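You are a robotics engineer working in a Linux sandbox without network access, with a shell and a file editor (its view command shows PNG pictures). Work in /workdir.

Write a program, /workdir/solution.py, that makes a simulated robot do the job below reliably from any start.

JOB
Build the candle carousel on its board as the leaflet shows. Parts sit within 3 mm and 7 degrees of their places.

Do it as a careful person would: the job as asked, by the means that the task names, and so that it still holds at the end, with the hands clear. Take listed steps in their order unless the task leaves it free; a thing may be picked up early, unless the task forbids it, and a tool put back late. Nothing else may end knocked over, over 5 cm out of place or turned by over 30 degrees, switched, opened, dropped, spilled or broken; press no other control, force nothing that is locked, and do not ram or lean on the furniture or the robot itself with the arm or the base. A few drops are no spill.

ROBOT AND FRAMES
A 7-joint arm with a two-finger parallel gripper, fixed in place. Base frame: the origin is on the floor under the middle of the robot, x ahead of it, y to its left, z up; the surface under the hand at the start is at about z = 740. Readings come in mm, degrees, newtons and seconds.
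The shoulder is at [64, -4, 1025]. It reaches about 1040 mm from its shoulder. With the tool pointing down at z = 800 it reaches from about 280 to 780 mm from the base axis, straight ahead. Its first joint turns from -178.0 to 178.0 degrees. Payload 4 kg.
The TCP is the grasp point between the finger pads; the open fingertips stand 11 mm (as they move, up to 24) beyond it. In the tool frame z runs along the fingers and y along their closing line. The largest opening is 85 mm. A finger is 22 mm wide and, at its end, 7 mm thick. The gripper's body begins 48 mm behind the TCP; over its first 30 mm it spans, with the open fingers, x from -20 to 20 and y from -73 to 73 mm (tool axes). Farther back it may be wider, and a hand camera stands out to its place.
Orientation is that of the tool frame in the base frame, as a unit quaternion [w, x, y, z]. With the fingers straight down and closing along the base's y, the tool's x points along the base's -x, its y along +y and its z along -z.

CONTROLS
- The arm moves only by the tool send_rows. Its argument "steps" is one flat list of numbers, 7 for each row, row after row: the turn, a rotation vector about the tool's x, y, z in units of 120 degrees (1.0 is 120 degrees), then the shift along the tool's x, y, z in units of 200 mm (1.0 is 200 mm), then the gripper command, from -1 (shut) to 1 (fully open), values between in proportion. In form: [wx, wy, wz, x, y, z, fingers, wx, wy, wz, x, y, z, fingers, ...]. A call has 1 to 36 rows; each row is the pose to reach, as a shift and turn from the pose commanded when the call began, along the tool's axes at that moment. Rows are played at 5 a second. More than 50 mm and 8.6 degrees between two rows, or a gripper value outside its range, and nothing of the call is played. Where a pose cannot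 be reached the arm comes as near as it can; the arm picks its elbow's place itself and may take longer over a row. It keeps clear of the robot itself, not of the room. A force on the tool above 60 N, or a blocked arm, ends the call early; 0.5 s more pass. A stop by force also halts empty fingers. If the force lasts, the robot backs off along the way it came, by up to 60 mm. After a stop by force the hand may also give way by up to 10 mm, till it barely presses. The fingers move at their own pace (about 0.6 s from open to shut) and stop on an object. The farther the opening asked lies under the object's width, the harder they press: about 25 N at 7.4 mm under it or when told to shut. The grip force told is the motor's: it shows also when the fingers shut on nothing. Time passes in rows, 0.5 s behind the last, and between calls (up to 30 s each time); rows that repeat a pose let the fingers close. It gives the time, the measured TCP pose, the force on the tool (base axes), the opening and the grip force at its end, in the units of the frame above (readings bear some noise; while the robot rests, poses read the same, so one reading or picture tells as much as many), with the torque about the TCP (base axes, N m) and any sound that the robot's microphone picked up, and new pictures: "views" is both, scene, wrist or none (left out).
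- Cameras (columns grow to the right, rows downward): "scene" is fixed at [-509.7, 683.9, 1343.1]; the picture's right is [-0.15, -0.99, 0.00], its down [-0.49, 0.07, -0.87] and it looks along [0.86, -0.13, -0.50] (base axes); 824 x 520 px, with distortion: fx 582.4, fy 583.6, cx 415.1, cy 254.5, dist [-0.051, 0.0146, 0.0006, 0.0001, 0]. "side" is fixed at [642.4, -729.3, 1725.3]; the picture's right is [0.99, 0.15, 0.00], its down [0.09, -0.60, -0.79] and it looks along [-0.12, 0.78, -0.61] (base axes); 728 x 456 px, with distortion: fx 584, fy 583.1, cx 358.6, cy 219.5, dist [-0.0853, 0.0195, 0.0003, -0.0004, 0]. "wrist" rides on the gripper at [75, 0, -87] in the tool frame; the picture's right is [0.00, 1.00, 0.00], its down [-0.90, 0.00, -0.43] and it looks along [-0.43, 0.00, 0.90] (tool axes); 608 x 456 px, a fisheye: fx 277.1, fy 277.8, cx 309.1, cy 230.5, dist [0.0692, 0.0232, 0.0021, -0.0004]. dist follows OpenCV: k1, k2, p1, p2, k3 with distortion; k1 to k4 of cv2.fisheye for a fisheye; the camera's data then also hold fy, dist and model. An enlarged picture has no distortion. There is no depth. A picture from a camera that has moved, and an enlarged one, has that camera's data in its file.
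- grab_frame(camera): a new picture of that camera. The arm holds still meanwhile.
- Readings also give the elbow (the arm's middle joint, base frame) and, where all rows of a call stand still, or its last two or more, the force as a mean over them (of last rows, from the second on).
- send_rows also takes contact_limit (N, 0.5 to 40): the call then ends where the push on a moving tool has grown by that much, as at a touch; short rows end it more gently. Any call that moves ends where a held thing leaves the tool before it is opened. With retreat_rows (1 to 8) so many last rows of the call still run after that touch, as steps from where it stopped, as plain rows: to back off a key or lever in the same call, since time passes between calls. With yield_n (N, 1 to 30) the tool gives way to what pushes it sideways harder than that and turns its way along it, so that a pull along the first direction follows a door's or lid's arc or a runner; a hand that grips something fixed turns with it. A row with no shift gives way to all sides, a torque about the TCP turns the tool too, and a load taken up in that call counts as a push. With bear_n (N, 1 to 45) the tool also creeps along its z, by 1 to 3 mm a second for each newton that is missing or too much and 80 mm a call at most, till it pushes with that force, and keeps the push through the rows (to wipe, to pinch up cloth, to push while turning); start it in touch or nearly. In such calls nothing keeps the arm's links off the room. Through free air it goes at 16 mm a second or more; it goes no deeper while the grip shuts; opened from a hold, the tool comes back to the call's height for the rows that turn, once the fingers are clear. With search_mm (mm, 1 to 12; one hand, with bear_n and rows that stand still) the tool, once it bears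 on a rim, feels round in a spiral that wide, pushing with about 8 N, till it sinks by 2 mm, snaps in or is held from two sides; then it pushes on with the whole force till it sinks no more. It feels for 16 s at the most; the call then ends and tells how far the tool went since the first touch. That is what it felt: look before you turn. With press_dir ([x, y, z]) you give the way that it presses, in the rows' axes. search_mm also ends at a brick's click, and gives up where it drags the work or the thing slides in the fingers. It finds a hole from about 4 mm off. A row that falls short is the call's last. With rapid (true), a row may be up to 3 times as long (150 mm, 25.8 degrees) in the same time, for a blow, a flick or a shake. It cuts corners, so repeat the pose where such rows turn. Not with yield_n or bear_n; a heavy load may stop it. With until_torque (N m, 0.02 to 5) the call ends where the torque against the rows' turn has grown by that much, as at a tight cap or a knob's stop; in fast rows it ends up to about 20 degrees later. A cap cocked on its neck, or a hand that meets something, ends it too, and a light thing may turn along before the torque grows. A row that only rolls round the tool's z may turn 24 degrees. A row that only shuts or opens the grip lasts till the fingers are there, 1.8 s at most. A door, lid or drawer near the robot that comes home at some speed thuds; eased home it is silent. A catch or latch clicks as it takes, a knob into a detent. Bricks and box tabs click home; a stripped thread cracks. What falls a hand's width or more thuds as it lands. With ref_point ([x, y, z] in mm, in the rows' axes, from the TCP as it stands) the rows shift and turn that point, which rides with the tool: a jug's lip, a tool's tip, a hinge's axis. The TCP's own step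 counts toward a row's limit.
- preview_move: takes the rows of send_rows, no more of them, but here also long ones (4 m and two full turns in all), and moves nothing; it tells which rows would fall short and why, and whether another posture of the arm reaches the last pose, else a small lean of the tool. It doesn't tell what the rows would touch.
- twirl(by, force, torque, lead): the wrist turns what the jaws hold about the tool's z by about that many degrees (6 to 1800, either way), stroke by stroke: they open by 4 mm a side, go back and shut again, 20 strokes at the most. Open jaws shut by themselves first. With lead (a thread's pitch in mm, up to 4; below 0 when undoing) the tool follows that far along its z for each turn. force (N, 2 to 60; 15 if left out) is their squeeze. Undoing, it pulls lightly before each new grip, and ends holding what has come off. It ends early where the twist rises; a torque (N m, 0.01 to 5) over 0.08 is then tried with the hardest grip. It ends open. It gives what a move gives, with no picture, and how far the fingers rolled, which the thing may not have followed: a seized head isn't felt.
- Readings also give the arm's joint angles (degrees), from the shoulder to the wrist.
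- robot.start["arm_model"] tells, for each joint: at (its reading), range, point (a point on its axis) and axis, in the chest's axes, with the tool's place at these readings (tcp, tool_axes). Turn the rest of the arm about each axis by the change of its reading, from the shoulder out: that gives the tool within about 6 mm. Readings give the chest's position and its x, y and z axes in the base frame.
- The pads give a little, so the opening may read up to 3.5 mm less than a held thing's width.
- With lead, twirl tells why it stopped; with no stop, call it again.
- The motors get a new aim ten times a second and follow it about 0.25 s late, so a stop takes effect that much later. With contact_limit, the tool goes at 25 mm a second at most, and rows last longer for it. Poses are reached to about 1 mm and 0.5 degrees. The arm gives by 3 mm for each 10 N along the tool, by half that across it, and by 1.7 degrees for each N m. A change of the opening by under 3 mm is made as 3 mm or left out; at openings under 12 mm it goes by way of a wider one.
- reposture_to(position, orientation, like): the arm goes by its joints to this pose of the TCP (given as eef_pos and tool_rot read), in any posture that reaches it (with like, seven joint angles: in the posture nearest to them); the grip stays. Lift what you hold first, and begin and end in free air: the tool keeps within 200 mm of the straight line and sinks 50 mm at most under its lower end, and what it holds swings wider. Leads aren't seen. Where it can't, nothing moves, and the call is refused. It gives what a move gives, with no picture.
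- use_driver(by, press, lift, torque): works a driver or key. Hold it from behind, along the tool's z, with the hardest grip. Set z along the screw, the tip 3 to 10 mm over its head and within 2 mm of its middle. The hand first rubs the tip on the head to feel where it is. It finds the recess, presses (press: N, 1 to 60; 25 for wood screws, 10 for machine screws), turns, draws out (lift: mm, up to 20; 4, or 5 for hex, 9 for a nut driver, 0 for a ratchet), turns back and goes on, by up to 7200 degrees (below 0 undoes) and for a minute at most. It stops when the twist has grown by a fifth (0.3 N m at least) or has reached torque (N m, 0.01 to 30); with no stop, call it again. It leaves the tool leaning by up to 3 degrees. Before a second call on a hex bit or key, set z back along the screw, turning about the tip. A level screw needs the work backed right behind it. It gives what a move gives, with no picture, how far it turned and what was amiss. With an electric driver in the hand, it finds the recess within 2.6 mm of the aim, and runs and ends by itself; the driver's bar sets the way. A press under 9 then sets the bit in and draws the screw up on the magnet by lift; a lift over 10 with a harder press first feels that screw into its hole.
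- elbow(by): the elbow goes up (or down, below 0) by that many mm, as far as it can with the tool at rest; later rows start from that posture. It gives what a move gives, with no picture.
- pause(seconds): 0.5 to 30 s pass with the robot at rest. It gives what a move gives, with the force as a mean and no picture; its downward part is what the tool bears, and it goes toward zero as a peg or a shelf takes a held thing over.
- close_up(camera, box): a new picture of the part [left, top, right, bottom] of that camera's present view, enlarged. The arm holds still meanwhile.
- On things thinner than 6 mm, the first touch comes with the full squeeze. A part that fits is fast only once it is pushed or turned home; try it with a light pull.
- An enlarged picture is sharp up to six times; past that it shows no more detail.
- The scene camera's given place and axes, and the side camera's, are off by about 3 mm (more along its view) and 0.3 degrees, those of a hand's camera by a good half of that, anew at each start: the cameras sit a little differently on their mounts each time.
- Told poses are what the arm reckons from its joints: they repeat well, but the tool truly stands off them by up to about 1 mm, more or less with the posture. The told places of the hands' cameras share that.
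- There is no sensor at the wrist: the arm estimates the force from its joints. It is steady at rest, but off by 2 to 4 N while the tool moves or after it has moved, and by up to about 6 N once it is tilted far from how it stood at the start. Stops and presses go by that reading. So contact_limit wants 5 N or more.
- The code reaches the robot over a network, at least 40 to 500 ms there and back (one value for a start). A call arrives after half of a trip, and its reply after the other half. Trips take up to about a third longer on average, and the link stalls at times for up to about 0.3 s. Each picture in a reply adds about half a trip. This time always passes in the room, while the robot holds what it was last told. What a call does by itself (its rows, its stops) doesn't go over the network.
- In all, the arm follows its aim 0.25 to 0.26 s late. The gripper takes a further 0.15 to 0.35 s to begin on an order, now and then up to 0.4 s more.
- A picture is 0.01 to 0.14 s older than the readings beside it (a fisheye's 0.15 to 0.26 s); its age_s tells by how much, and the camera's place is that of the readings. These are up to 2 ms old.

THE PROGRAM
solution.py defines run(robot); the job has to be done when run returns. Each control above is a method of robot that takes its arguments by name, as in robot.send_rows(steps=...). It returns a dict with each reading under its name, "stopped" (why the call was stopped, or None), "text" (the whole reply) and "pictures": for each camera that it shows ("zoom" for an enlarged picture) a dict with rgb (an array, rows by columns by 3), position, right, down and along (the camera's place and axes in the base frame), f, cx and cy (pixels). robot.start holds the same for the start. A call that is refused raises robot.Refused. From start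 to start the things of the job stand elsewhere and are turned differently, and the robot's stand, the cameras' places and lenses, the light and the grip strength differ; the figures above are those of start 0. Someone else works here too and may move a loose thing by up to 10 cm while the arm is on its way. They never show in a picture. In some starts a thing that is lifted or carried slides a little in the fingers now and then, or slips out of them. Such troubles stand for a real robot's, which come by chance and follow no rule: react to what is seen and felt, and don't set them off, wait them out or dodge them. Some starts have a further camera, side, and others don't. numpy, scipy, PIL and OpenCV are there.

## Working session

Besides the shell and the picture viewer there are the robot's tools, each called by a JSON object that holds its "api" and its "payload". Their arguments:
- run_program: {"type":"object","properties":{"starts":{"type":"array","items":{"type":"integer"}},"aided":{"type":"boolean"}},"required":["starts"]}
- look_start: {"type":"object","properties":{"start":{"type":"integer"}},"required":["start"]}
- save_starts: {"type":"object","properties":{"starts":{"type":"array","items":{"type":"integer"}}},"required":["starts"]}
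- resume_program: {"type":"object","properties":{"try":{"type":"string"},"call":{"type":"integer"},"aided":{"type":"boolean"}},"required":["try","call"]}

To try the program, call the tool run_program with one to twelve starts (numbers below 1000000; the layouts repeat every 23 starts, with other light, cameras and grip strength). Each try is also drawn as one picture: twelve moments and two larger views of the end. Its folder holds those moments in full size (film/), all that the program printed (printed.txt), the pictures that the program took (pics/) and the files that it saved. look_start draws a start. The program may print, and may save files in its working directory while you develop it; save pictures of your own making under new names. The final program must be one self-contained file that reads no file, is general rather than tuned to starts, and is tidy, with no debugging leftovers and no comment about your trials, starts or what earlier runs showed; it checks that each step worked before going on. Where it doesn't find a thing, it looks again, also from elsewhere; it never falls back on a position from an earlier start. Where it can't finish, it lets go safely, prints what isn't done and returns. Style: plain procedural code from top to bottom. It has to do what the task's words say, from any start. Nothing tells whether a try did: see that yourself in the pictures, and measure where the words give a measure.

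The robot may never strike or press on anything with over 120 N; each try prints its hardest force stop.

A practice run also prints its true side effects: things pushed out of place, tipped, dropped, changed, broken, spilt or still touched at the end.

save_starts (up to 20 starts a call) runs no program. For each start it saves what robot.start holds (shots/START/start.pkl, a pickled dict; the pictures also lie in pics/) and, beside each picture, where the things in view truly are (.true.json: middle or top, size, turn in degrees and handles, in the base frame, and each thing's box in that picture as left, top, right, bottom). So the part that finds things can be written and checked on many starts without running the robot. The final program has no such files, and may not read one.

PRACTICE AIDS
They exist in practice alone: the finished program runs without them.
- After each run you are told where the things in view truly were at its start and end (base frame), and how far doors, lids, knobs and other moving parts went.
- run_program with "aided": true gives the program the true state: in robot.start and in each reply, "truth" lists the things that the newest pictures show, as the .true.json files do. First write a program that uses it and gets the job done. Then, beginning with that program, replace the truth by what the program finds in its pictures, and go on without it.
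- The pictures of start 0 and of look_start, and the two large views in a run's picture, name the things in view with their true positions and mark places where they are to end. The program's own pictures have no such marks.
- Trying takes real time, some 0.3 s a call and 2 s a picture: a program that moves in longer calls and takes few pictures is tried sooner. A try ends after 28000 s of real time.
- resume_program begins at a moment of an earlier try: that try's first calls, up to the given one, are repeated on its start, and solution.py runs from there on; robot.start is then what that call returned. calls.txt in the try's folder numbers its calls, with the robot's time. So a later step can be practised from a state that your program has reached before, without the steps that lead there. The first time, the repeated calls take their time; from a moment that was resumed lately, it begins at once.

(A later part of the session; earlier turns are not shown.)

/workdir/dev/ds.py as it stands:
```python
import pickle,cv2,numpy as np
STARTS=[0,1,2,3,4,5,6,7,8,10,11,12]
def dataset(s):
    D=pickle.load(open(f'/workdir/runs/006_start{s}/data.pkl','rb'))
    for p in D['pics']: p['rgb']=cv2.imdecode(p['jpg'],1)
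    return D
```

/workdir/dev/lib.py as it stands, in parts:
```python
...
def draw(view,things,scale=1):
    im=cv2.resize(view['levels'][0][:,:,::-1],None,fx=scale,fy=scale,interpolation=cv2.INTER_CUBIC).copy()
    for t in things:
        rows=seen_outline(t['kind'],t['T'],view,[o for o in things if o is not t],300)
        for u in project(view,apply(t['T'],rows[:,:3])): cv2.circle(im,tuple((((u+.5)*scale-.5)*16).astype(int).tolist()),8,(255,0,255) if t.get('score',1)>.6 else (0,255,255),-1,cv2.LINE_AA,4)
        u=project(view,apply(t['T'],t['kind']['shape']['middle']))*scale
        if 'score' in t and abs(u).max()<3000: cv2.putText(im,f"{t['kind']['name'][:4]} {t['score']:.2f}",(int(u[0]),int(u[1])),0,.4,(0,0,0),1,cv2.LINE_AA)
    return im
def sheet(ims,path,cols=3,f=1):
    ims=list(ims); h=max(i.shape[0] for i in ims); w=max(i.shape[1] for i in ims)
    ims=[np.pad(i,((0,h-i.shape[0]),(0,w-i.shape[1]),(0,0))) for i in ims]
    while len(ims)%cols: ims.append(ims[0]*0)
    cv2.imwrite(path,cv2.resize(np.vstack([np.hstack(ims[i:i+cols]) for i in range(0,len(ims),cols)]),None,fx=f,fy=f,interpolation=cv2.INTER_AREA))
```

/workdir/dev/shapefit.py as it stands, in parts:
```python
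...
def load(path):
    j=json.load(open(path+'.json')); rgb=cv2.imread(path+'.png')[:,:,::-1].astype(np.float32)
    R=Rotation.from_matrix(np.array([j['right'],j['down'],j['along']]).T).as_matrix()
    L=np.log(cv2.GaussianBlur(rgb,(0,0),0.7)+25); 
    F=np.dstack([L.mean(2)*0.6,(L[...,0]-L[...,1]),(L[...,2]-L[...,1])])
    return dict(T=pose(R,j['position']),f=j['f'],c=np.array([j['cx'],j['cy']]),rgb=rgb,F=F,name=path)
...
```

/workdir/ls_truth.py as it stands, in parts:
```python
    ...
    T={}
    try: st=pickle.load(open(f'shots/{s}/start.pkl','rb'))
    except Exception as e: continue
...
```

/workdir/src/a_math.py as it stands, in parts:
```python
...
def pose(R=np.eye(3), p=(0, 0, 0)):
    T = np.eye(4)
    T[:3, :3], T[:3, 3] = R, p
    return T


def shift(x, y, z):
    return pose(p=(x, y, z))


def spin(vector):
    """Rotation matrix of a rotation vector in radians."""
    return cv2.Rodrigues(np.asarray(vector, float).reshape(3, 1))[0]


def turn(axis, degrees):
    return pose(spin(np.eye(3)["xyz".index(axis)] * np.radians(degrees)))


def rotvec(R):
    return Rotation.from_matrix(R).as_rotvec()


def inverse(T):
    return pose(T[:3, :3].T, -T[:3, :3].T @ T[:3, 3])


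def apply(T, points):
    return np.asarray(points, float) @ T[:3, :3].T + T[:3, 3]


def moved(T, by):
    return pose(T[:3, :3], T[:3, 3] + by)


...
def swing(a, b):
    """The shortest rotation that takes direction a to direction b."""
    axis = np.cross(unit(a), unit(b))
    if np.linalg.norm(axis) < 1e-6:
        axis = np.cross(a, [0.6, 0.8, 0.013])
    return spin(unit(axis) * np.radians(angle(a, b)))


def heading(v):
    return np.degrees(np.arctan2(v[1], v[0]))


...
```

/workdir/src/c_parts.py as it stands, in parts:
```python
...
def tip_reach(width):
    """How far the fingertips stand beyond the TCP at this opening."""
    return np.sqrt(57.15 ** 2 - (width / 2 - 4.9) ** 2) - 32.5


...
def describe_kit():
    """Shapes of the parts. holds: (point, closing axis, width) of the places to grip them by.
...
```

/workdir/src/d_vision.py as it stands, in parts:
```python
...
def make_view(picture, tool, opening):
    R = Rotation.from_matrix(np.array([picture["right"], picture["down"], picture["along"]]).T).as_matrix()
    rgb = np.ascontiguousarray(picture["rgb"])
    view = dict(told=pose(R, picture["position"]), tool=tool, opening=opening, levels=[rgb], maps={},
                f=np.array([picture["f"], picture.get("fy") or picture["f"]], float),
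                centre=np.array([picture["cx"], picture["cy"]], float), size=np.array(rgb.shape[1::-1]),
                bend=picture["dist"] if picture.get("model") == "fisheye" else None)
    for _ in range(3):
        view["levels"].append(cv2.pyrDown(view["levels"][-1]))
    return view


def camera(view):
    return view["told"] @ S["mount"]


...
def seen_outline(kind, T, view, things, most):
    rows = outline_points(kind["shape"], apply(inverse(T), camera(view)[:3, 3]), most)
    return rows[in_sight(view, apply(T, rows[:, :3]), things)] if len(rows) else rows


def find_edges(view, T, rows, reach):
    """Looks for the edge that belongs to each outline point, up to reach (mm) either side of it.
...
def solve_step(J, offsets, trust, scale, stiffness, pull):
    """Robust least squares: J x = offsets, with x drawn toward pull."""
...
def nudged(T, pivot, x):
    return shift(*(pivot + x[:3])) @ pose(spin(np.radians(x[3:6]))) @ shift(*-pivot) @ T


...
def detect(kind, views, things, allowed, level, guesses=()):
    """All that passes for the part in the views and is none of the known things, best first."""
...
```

View /workdir/v/a.png

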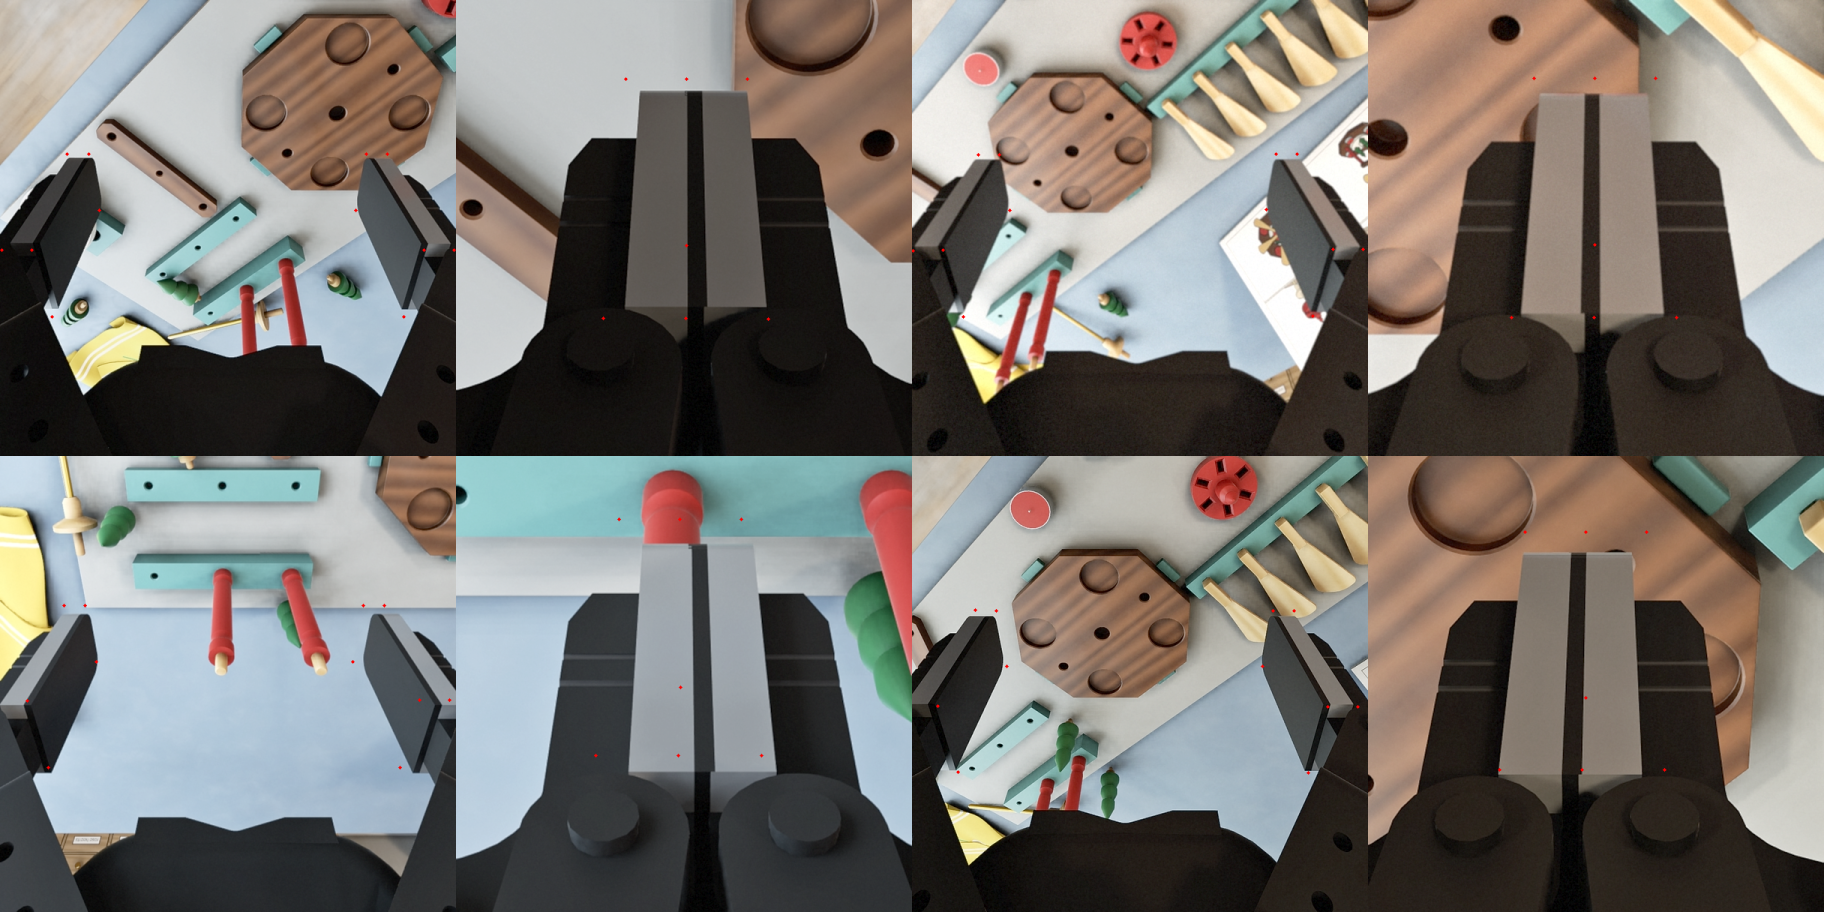

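```bash
cd /workdir && cat >> src/d_vision.py <<'E'


def pad_outline():
    """Edges of the shut pads' bright sides in the tool frame, each pointing from dark to bright."""
    tip = tip_reach(0)
    rows = [(11, side * y, z, 0, side * way, 0, HOLE, 0) for side in (1, -1) for y, way in ((PADS[0], 1), (PADS[1], -1))
            for z in np.linspace(tip - 34, tip - 9, 12)]
    rows += [(11, side * y, z, 0, 0, 1, paint, 0) for side in (1, -1) for y in np.linspace(1.8, 5.2, 10)
             for z, paint in ((tip - PADS[2], HOLE), (tip - PADS[3], METAL))]
    return np.array(rows, float)


def calibrate(base, views, pads):
    """Fits the base's pose and the hand camera's true place on its mount together, from views of
    the base with the hand turned in different ways and a view of the shut pads."""
    views = views + [pads]
    plays = np.repeat([0.35] * (len(views) - 1) + [PADPLAY], 3)
    stiffness = 1 / np.r_[9, 9, 9, 0.05, 0.05, 3, 1.5, 1.5, 1.5, 0.2, 0.2, 0.2, plays] ** 2
    drift = np.zeros((len(views), 3))
    for reach in (6, 5, 4, 3, 2, 1.4, 1, 0.8, 0.8):
        terms = []
        for k, view in enumerate(views):
            T = view["tool"] if view is pads else base["T"]
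            rows = pad_outline() if view is pads else seen_outline(base["kind"], T, view, (), 400)
            X, N, offset, trust, size = find_edges(view, moved(T, drift[k]), rows, min(reach, 3) if view is pads else reach)
            J = np.zeros((len(X), len(stiffness)))
            if view is not pads:
                J[:, :3], J[:, 3:6] = N, np.radians(np.cross(X - T[:3, 3], N))
            sideways = N @ camera(view)[:3, :3]
            J[:, 6:9], J[:, 9:12] = -sideways, -np.radians(np.cross(apply(inverse(camera(view)), X), sideways))
            J[:, 12 + 3 * k:15 + 3 * k] = N
            terms.append((J, offset, trust, size))
        J, offset, trust, size = map(np.concatenate, zip(*terms))
        scale = np.maximum(0.35 * reach, np.hypot(size, 0.15))
        pull = -np.r_[0, 0, 0, np.degrees(rotvec(swing(UP, base["T"][:3, 2])))[:2], 0, S["mount"][:3, 3],
                      np.degrees(rotvec(S["mount"][:3, :3])), drift.ravel()]
        x = solve_step(J, offset, 0.3 * trust / scale ** 2, scale, stiffness, pull)
        base["T"], drift = nudged(base["T"], base["T"][:3, 3], x), drift + x[12:].reshape(-1, 3)
        S["mount"] = S["mount"] @ pose(spin(np.radians(x[9:12])), x[6:9])
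    S["dbg"] = drift, terms[-1]  # DBG
    return np.mean(np.abs(offset - J @ x) < 0.5)
E
cat > /tmp/q.py <<'E'
exec(open('/workdir/dev/lib.py').read())
np.set_printoptions(suppress=True,precision=2,linewidth=200)
describe_kit(); K=S['kinds']; PADS=[.8,6.0,37.5,0.5]; PADPLAY=float(sys.argv[1])
out={}
for s in STARTS:
    D=dataset(s); S['mount']=np.eye(4)
    V=lambda tag:[make_view(p,p['tool'],p['opening']) for p in D['pics'] if p['tag']==tag]
    base=dict(kind=K['base'],T=moved(D['B'],[0,0,769])); pads=V('shut')[0]; vs=V('base')
    q=calibrate(base,vs,pads); drift,(J,off,tr,size)=S['dbg']
    Mt=inverse(pads['tool'])@pads['told']; Mc=Mt@S['mount']
    print(s,len(vs),round(q,2),(base['T'][:3,3]-D['B'][:3,3]),round(heading(base['T'][:3,0]),2),'C',Mc[:3,3]-Mt[:3,3],np.degrees(rotvec(S['mount'][:3,:3])),'drift',abs(drift[:-1]).max(0),'pad',drift[-1]@pads['tool'][:3,:3],np.array([np.median(off[i:i+12]) for i in range(0,48,12)]+[np.median(off[48::2]),np.median(off[49::2])]))
    out[s]=(S['mount'],base['T'])
pickle.dump(out,open('dev/calib.pkl','wb'))
E
python /tmp/q.py 5
```

```text
0 4 0.9 [ -0.52   0.11 769.65] -45.08 C [ 0.92 -0.72 -1.49] [ 0.1  -0.07 -0.  ] drift [0.16 0.17 0.1 ] pad [0.   0.01 1.25] [-0.03  0.37 -0.01  0.09  0.02 -0.35]
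1 4 0.86 [ -0.39   1.44 769.53] -44.93 C [ 0.59  0.24 -0.33] [0.03 0.   0.02] drift [0.25 0.15 0.11] pad [ 0.   -0.08  0.88] [-0.05  0.08 -0.07  0.4   0.   -0.45]
2 4 0.9 [  0.66   0.22 770.08] -89.98 C [-1.01 -0.28  0.24] [-0.1  -0.04  0.01] drift [0.14 0.14 0.11] pad [0.   0.45 0.28] [-0.04  0.31 -0.02  0.11  0.    0.02]
3 4 0.9 [  1.99  -0.96 770.08] -90.12 C [-1.89  0.12  1.47] [-0.1   0.02  0.01] drift [0.23 0.25 0.11] pad [-0.   -0.37  0.04] [-0.08  0.43 -0.03  0.15  0.02  0.07]
4 4 0.92 [  0.32   0.98 770.89] -45.01 C [-1.48  0.16  1.  ] [-0.06 -0.02 -0.01] drift [0.15 0.12 0.03] pad [ 0.    0.33 -0.07] [-0.02  0.41 -0.02  0.05 -0.01  0.15]
5 4 0.89 [  2.26   0.3  770.56] -90.06 C [-1.31 -0.96  1.97] [-0.08 -0.03 -0.  ] drift [0.2  0.25 0.14] pad [ 0.    0.97 -1.54] [-0.09  0.57 -0.02  0.19 -0.02  0.33]
6 4 0.88 [  0.83   0.85 768.83] -45.16 C [ 1.71  1.28 -2.53] [0.01 0.1  0.03] drift [0.3  0.28 0.05] pad [0.   0.06 1.18] [-0.02  0.12 -0.07  0.48 -0.01  0.47]
7 4 0.94 [ -0.07   0.64 770.3 ] -45.0 C [-0.2   0.53  0.99] [-0.08  0.11  0.02] drift [0.1  0.14 0.22] pad [-0.   -0.96  0.47] [-0.01  0.07 -0.05  0.47  0.    0.08]
8 4 0.92 [ -1.2    0.84 770.76] -44.76 C [ 0.03 -0.22  0.41] [-0.   -0.05 -0.  ] drift [0.07 0.1  0.07] pad [0.   0.43 0.22] [-0.03  0.35 -0.02  0.09  0.02 -0.13]
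10 4 0.92 [  0.07   1.37 770.3 ] -44.83 C [ 0.82  1.53 -0.22] [ 0.06 -0.02 -0.02] drift [0.13 0.14 0.1 ] pad [0.   0.7  0.38] [-0.04  0.37 -0.01  0.1   0.    0.23]
11 4 0.9 [ -0.89   1.28 771.02] -44.81 C [-1.27  0.88  0.63] [-0.08  0.06  0.01] drift [0.08 0.12 0.17] pad [0.   0.05 0.39] [-0.03  0.05  0.    0.3   0.   -0.01]
12 4 0.87 [  1.71   0.58 770.6 ] -45.13 C [-0.02  0.45  1.36] [-0.05  0.04  0.01] drift [0.21 0.14 0.2 ] pad [-0.    0.14  1.63] [-0.08  0.62 -0.04  0.21  0.25 -0.12]
```

```bash
cd /workdir && python - <<'E'
s=open('src/d_vision.py').read()
s=s.replace('''def pad_outline():
    """Edges of the shut pads' bright sides in the tool frame, each pointing from dark to bright."""
    tip = tip_reach(0)
    rows = [(11, side * y, z,''','''def pad_outline(width):
    """Edges of the pads' bright sides in the tool frame, each pointing from dark to bright."""
    tip, half = tip_reach(width), width / 2
    rows = [(11, side * (half + y), z,''')
s=s.replace("rows += [(11, side * y, z, 0, 0, 1, paint, 0)","rows += [(11, side * (half + y), z, 0, 0, 1, paint, 0)")
s=s.replace('''    views = views + [pads]
    plays = np.repeat([0.35] * (len(views) - 1) + [PADPLAY], 3)''','''    plays = np.repeat([0.5] * len(views) + [PADPLAY] * len(pads), 3)
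    count, views = len(views), views + pads''')
s=s.replace('''T = view["tool"] if view is pads else base["T"]
            rows = pad_outline() if view is pads else seen''','''T = base["T"] if k < count else view["tool"]
            rows = pad_outline(view["opening"]) if k >= count else seen''')
s=s.replace("min(reach, 3) if view is pads else reach","reach if k < count else min(reach, 3)").replace("if view is not pads:","if k < count:")
s=s.replace("drift, terms[-1]","drift, terms[count:]")
open('src/d_vision.py','w').write(s)
E
cat > /tmp/q.py <<'E'
exec(open('/workdir/dev/lib.py').read())
np.set_printoptions(suppress=True,precision=2,linewidth=250)
describe_kit(); K=S['kinds']; PADS=[.76,5.75,37.5,0.5]; PADPLAY=float(sys.argv[1])
out={}; R=[]
for s in STARTS:
    D=dataset(s); S['mount']=np.eye(4)
    V=lambda tag:[make_view(p,p['tool'],p['opening']) for p in D['pics'] if p['tag']==tag]
    base=dict(kind=K['base'],T=moved(D['B'],[0,0,769])); pads=V('shut')+V('half'); vs=V('base')
    q=calibrate(base,vs,pads); drift,terms=S['dbg']
    Mt=inverse(pads[0]['tool'])@pads[0]['told']; Mc=Mt@S['mount']
    r=np.array([[np.median(off[i:i+12]) for i in range(0,48,12)]+[np.median(off[48::2]),np.median(off[49::2])] for J,off,tr,size in terms]).ravel()
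    d=np.r_[drift[-2]@pads[0]['tool'][:3,:3],drift[-1]@pads[0]['tool'][:3,:3]]; R.append(np.r_[d,r])
    print(s,round(q,2),(base['T'][:3,3]-D['B'][:3,3]),'C',Mc[:3,3]-Mt[:3,3],np.degrees(rotvec(S['mount'][:3,:3])),'drift',abs(drift[:4]).max(0),'pad',d,r)
    out[s]=(S['mount'],base['T'])
print(np.median(R,0))
pickle.dump(out,open('dev/calib.pkl','wb'))
E
python /tmp/q.py 0.15
```

```text
0 0.89 [ -0.5    0.09 768.31] C [ 0.69 -0.66 -0.14] [ 0.1  -0.08 -0.01] drift [0.33 0.36 0.13] pad [ 0.   -0.   -0.01  0.   -0.   -0.01] [ 0.07  0.06 -0.05 -0.07 -0.14 -0.62 -0.25  0.01  0.03  0.23  0.02 -0.03]
1 0.86 [ -0.39   1.44 769.82] C [ 0.62  0.22 -0.63] [0.03 0.01 0.01] drift [0.29 0.13 0.14] pad [ 0.   -0.    0.    0.    0.    0.01] [-0.09 -0.09  0.06  0.06  0.07 -0.13  0.19  0.03 -0.    0.19 -0.07 -0.01]
2 0.9 [  0.65   0.23 770.64] C [-0.91 -0.75 -0.32] [-0.1   0.03  0.05] drift [0.17 0.23 0.15] pad [ 0.    0.03 -0.08  0.   -0.    0.09] [ 0.07 -0.01 -0.04 -0.09 -0.09  0.05 -0.07 -0.11  0.13 -0.02  0.28  0.2 ]
3 0.91 [  2.01  -0.96 770.37] C [-1.81  0.48  1.18] [-0.1  -0.03 -0.04] drift [0.27 0.29 0.14] pad [-0.   -0.11 -0.07  0.    0.08  0.07] [-0.01  0.14 -0.   -0.07 -0.08  0.14  0.34 -0.45  0.18 -0.16  0.16  0.19]
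4 0.91 [  0.31   0.98 770.93] C [-1.45 -0.09  0.96] [-0.06  0.01  0.02] drift [0.16 0.19 0.04] pad [ 0.    0.03 -0.03  0.   -0.01  0.02] [ 0.12  0.06 -0.08 -0.1  -0.02  0.1  -0.06 -0.12  0.06 -0.14  0.42 -0.34]
5 0.89 [  2.23   0.27 769.07] C [-1.53 -2.11  3.49] [-0.08  0.13  0.12] drift [0.14 0.3  0.17] pad [ 0.    0.01 -0.1   0.    0.07  0.06] [ 0.04  0.24 -0.08  0.05 -0.19 -0.04  0.42 -0.48  0.64 -0.08  0.11  0.21]
6 0.86 [  0.83   0.84 768.39] C [ 1.59  1.19 -2.11] [0.01 0.12 0.03] drift [0.4  0.3  0.07] pad [ 0.    0.05  0.01 -0.   -0.04 -0.  ] [-0.04 -0.07  0.03  0.18  0.09 -0.62 -0.09 -0.11  0.48 -0.62 -0.01 -1.17]
7 0.93 [ -0.07   0.66 770.93] C [-0.1   1.51  0.35] [-0.08 -0.03 -0.1 ] drift [0.28 0.11 0.27] pad [-0.   -0.07 -0.03  0.    0.    0.03] [-0.12 -0.04  0.14  0.05 -0.01  0.05  0.09  0.11  0.02 -0.05  0.23  0.26]
8 0.91 [ -1.21   0.84 771.08] C [ 0.08 -0.63  0.1 ] [-0.    0.01  0.05] drift [0.06 0.2  0.09] pad [ 0.    0.03 -0.02 -0.   -0.    0.02] [ 0.1   0.02 -0.07 -0.09 -0.01  0.09  0.17  0.12  0.15 -0.06  0.35 -1.05]
10 0.91 [  0.05   1.36 770.78] C [ 0.87  0.84 -0.73] [0.07 0.07 0.06] drift [0.22 0.3  0.11] pad [ 0.    0.04 -0.02  0.    0.01  0.04] [ 0.1   0.   -0.07 -0.07 -0.01  0.35  0.12 -0.01 -0.24  0.12  0.26 -0.37]
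11 0.88 [ -0.88   1.28 770.77] C [-1.31  0.78  0.89] [-0.07  0.07  0.02] drift [0.05 0.11 0.21] pad [-0.    0.    0.   -0.    0.   -0.01] [-0.02 -0.17  0.07 -0.01  0.6   0.21  0.18 -0.04  0.07  0.11 -0.2  -1.31]
12 0.89 [  1.74   0.55 768.37] C [-0.38  0.4   3.62] [-0.05  0.04  0.01] drift [0.36 0.26 0.24] pad [ 0.    0.04 -0.09 -0.   -0.04  0.04] [ 0.    0.35 -0.06  0.08 -0.16 -0.39  0.05 -0.04  0.27 -0.29  0.21  0.35]
[ 0.    0.02 -0.03  0.    0.    0.03  0.02  0.01 -0.04 -0.04 -0.02  0.05  0.11 -0.04  0.1  -0.05  0.18 -0.02]
```

```bash
cd /workdir && python - <<'E'
s=open('src/d_vision.py').read()
s=s[:s.index('def pad_outline')]+'''def calibrate(base, views):
    """Fits the base's pose and the hand camera's true place on its mount together, from views of
    the base with the hand turned in different ways. Gives the share of the outline that fits."""
    stiffness = 1 / np.r_[9, 9, 9, 0.05, 0.05, 3, 1.5, 1.5, 1.5, 0.2, 0.2, 0.2, np.full(3 * len(views), 0.35)] ** 2
    drift = np.zeros((len(views), 3))
    for reach in (7, 5, 4, 3, 2, 1.4, 1, 0.8, 0.8):
        T, terms = base["T"], []
        for k, view in enumerate(views):
            X, N, offset, trust, size = find_edges(view, moved(T, drift[k]), seen_outline(base["kind"], T, view, (), 400), reach)
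            sideways = N @ camera(view)[:3, :3]
            J = np.zeros((len(X), len(stiffness)))
            J[:, :3], J[:, 3:6], J[:, 12 + 3 * k:15 + 3 * k] = N, np.radians(np.cross(X - T[:3, 3], N)), N
            J[:, 6:9], J[:, 9:12] = -sideways, -np.radians(np.cross(apply(inverse(camera(view)), X), sideways))
            terms.append((J, offset, trust, size))
        J, offset, trust, size = map(np.concatenate, zip(*terms))
        scale = np.maximum(0.35 * reach, np.hypot(size, 0.15))
        pull = -np.r_[0, 0, 0, np.degrees(rotvec(swing(UP, T[:3, 2])))[:2], 0, S["mount"][:3, 3],
                      np.degrees(rotvec(S["mount"][:3, :3])), drift.ravel()]
        x = solve_step(J, offset, 0.3 * trust / scale ** 2, scale, stiffness, pull)
        base["T"], drift = nudged(T, T[:3, 3], x), drift + x[12:].reshape(-1, 3)
        S["mount"] = S["mount"] @ pose(spin(np.radians(x[9:12])), x[6:9])
    return np.mean(np.abs(offset - J @ x) < 0.5)
'''
open('src/d_vision.py','w').write(s)
E
cat > dev/t_det.py <<'E'
exec(open('/workdir/dev/lib.py').read())
np.set_printoptions(suppress=True,precision=1,linewidth=250)
describe_kit(); K=S['kinds']
COUNT=dict(hub=1,post=2,tealight=4,turntable=1,tree=3,beam=1,spindle=1,vane=6)
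ims=[]
for s in ([int(a) for a in sys.argv[1:]] or STARTS):
    D=dataset(s); S['mount']=np.eye(4)
    V=lambda tag:[make_view(p,p['tool'],p['opening']) for p in D['pics'] if p['tag']==tag]
    base=dict(kind=K['base'],T=moved(D['B'],[0,0,769]),seat=0); calibrate(base,V('base')); B=base['T']; vs=V('survey')
    things=[base,dict(kind=K['racks'],T=B,seat=0)]
    def allowed(X): Y=apply(inverse(B),X); return (abs(Y[:,0]-20)<480)&(Y[:,1]>-205)&(Y[:,1]<300)
    G=dict(post=[B@shift(x,116,-9) for x in(170,235,300)],vane=[B@shift(-125.7-46*k,35,-1.5)@turn('z',90)@turn('y',2) for k in range(6)])
    line=f'{s}: '
    for n,c in COUNT.items():
        t=time.time(); r=detect(K[n],vs,things,allowed,B[2,3]-18,G.get(n,())); things+=r[:c]
        tr=[x['centre'] for x in D['truth'].values() if x['name'].endswith(n)]
        line+=f'{n}[{time.time()-t:.0f}s]'
        for i,x in enumerate(r[:c+1]):
            m=apply(x['T'],K[n]['shape']['middle']); e=min(np.linalg.norm(m-q) for q in tr)
            line+=('|' if i==c else ' ')+f"{x['score']:.2f}"+(f'({e:.0f})' if e>2.5 and not(n=='vane' and e>40) and i<c else '')
        line+=' MISSING'*(c-len(r))+'; '
    print(line,flush=True)
    sheet([draw(v,things[2:])[:300] for v in vs],f'v/det{s}.png',3)
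E
(python dev/t_det.py 0 1 2 3 4 5 > /tmp/o1 &  python dev/t_det.py 6 7 8 10 11 12 > /tmp/o2; wait); cat /tmp/o1 /tmp/o2
```

```text
0: hub[2s] 0.90(6); post[1s] 0.95 0.82; tealight[2s] 0.93(3) 0.93(3) 0.90 0.90(18); turntable[4s] 0.88; tree[2s] 0.94 0.88 0.86|0.57; beam[5s] 0.98; spindle[5s] 0.92|0.56; vane[9s] 0.98 0.97 0.97 0.96 0.95 0.87(8)|0.55; 
1: hub[1s] 0.91; post[1s] 0.95 0.75; tealight[1s] 0.95(3) 0.91(17) 0.88(3) 0.88(4)|0.46; turntable[11s] 0.91(6)|0.49; tree[6s] 0.92 0.91(12) 0.84(11)|0.83; beam[7s] 0.98|0.41; spindle[4s] 0.91(7)|0.71; vane[9s] 0.95 0.95 0.95 0.94 0.94 0.90|0.71; 
2: hub[2s] 0.93; post[1s] 0.96 0.86; tealight[2s] 0.95(3) 0.94(3) 0.92(17) 0.85(33)|0.57; turntable[6s] 0.88; tree[2s] 0.97 0.97 0.88; beam[6s] 0.97|0.41; spindle[5s] 0.91|0.49; vane[10s] 0.98 0.97 0.96 0.96 0.95 0.94|0.48; 
3: hub[2s] 0.93; post[1s] 0.95 0.86; tealight[2s] 0.95 0.93(15) 0.92(16) 0.91(17)|0.75; turntable[4s] 0.94(3); tree[3s] 0.97 0.84 0.79|0.40; beam[5s] 0.98; spindle[5s] 0.94|0.46; vane[10s] 0.97 0.97 0.96 0.96 0.95 0.94|0.48; 
4: hub[2s] 0.92; post[1s] 0.97 0.96; tealight[2s] 0.95(3) 0.93(18) 0.91(18) 0.91(3)|0.55; turntable[2s] 0.90; tree[5s] 0.94 0.94 0.81|0.44; beam[6s] 0.98|0.52; spindle[6s] 0.91|0.62; vane[11s] 0.98 0.97 0.95 0.95 0.95 0.91|0.51; 
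5: hub[1s] 0.95; post[2s] 0.97 0.83; tealight[3s] 0.97(3) 0.96 0.89(18) 0.66(4)|0.66; turntable[5s] 0.85(3)|0.49; tree[2s] 0.98 0.91 0.88; beam[5s] 0.98; spindle[3s] 0.90|0.42; vane[9s] 0.97 0.96 0.95 0.94(3) 0.94(3) 0.92(3)|0.64; 
6: hub[1s] 0.88; post[2s] 0.97 0.78; tealight[1s] 0.93(5) 0.92(4) 0.91(4) 0.88(17)|0.51; turntable[6s] 0.86|0.53; tree[1s] 0.96 0.95 0.86; beam[6s] 0.98; spindle[2s] 0.85; vane[9s] 0.98 0.98 0.97 0.96 0.95 0.93|0.47; 
7: hub[1s] 0.96; post[2s] 0.95 0.85; tealight[2s] 0.97 0.96 0.95 0.87(18); turntable[6s] 0.93|0.56; tree[1s] 0.96 0.94 0.93; beam[5s] 0.97|0.51; spindle[4s] 0.93|0.45; vane[9s] 0.95 0.95 0.92 0.89 0.87 0.87|0.44; 
8: hub[1s] 0.91(3); post[1s] 0.95 0.82; tealight[2s] 0.96 0.96(3) 0.92(3) 0.86(19); turntable[5s] 0.93(3)|0.53; tree[1s] 0.98 0.97 0.93; beam[5s] 0.98|0.59; spindle[3s] 0.93|0.61; vane[11s] 0.98 0.98 0.96 0.95(3) 0.94(3) 0.93(10)|0.55; 
10: hub[1s] 0.95; post[1s] 0.95 0.90; tealight[1s] 0.97 0.95(3) 0.90(3) 0.87(17)|0.69; turntable[5s] 0.94|0.45; tree[4s] 0.97 0.97(3) 0.95|0.63; beam[6s] 0.98; spindle[6s] 0.90|0.58; vane[9s] 0.98 0.98 0.97 0.96 0.96 0.89(9)|0.53; 
11: hub[1s] 0.94; post[1s] 0.95 0.84; tealight[1s] 0.93(3) 0.93(3) 0.91 0.90(3); turntable[5s] 0.94(3)|0.46; tree[1s] 0.95(3) 0.93(3) 0.91(9)|0.57; beam[4s] 0.98; spindle[6s] 0.96|0.52; vane[11s] 0.98 0.98 0.97 0.94 0.86(11) 0.85(3)|0.50; 
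12: hub[1s] 0.89; post[1s] 0.94(3) 0.86; tealight[1s] 0.97 0.92(3) 0.90 0.90(17)|0.72; turntable[3s] 0.93|0.41; tree[1s] 0.94 0.92 0.89; beam[5s] 0.91; spindle[4s] 0.75(3)|0.68; vane[7s] 0.97 0.96 0.95 0.92 0.87(10) 0.87(10)|0.59; 
```

```bash
cd /workdir && cat > /tmp/q.py <<'E'
s=open('/workdir/dev/t_det.py').read().replace("line+=('|'","print(n,round(x['score'],2),m,x['T'][:3,2].round(2),min(tr,key=lambda q:np.linalg.norm(m-q))) if n in('tealight','tree','spindle','turntable','hub') else 0; line+=('|'")
exec(s)
E
python /tmp/q.py 1
```

```text
hub 0.91 [250.6 420.3 777.2] [0. 0. 1.] [252.0, 419.0, 778.0]
tealight 0.95 [151.3 505.7 758.6] [-0.1  0.1  1. ] [153.0, 505.0, 761.0]
tealight 0.91 [168.2 285.6 770.2] [ 0.3  0.3 -0.9] [177.0, 291.0, 757.0]
tealight 0.88 [ 73.  448.5 758.4] [-0.1  0.1  1. ] [75.0, 448.0, 761.0]
tealight 0.88 [279.8 239.8 758. ] [-0.1  0.   1. ] [281.0, 238.0, 761.0]
tealight 0.46 [278.  239.7 776.9] [ 0.3  0.4 -0.9] [281.0, 238.0, 761.0]
turntable 0.91 [473.6  33.  769.4] [-0.  0. -1.] [473.0, 32.0, 775.0]
turntable 0.49 [437.1 647.3 771.8] [ 0.2 -0.1 -1. ] [473.0, 32.0, 775.0]
tree 0.92 [639.1 147.7 786.9] [0. 0. 1.] [640.0, 147.0, 789.0]
tree 0.91 [687.  363.1 761.6] [ 0.7  0.7 -0.2] [686.0, 370.0, 752.0]
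tree 0.84 [684.1 376.6 743.4] [ 0.8  0.6 -0.1] [686.0, 370.0, 752.0]
tree 0.83 [624.2  88.5 786.3] [0. 0. 1.] [625.0, 88.0, 789.0]
spindle 0.91 [745.2 329.9 747.4] [0.6 0.8 0.1] [745.0, 325.0, 752.0]
spindle 0.71 [740.5 317.4 758.6] [0.7 0.7 0.3] [745.0, 325.0, 752.0]
1: hub[1s] 0.91; post[1s] 0.95 0.75; tealight[2s] 0.95(3) 0.91(17) 0.88(3) 0.88(4)|0.46; turntable[13s] 0.91(6)|0.49; tree[5s] 0.92 0.91(12) 0.84(11)|0.83; beam[7s] 0.98|0.41; spindle[4s] 0.91(7)|0.71; vane[10s] 0.95 0.95 0.95 0.94 0.94 0.90|0.71; 
```

View /workdir/v/det1.png

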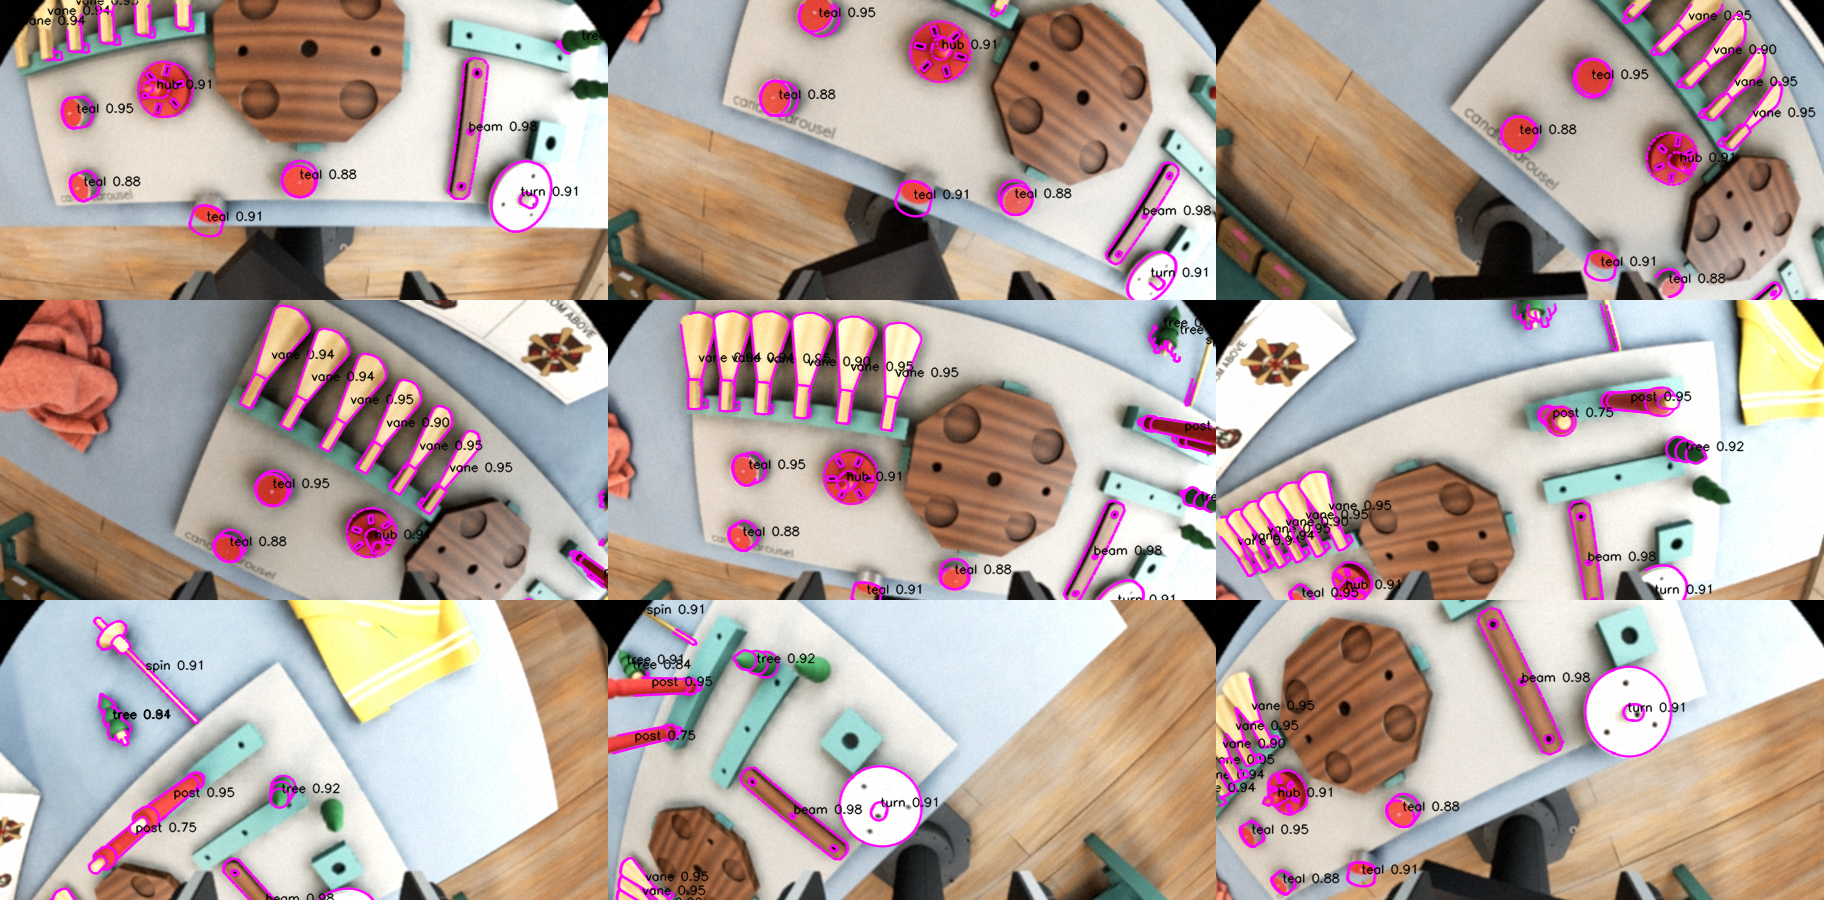

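```bash
cd /workdir && cat > /tmp/q.py <<'E'
exec(open('/workdir/dev/lib.py').read())
import json
ims=[]
for s in range(20):
    st=pickle.load(open(f'shots/{s}/start.pkl','rb')); th=json.load(open(f'shots/{s}/pics/000_scene.true.json'))['things']
    P=[t for t in th if 'post' in t['name']]; yaw=-45 if P[0]['yaw']>-60 else -90
    B=shift(*np.mean([t['centre'] for t in P],0)[:2],0)@turn('z',yaw)@shift(-202.5,-116,0)
    p=st['pictures']['scene']
    xs,ys=np.meshgrid(np.arange(-750,800,3.5),np.arange(560,-300,-3.5)); X=apply(B,np.c_[xs.ravel(),ys.ravel(),np.full(xs.size,740)])
    Y=(X-p['position'])@np.array([p['right'],p['down'],p['along']]).T; q=Y[:,:2]/Y[:,2:]; r2=(q**2).sum(1,keepdims=True); k=p['dist']
    u=(q*(1+k[0]*r2+k[1]*r2**2)*[p['f'],p['fy']]+[p['cx'],p['cy']]).reshape(*xs.shape,2).astype(np.float32)
    im=cv2.remap(p['rgb'][:,:,::-1].copy(),u[...,0],u[...,1],cv2.INTER_LINEAR)
    f=lambda x,y:(int((x+750)/3.5),int((560-y)/3.5))
    cv2.rectangle(im,f(-460,260),f(480,-200),(0,0,255),1); o=apply(inverse(B),[60,0,0]); cv2.putText(im,f'{s} robot {o[0]:.0f},{o[1]:.0f}',(3,14),0,.5,(0,255,255),1)
    ims.append(im)
sheet(ims,'v/a.png',4)
E
python /tmp/q.py
```

```text
(no output)
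```

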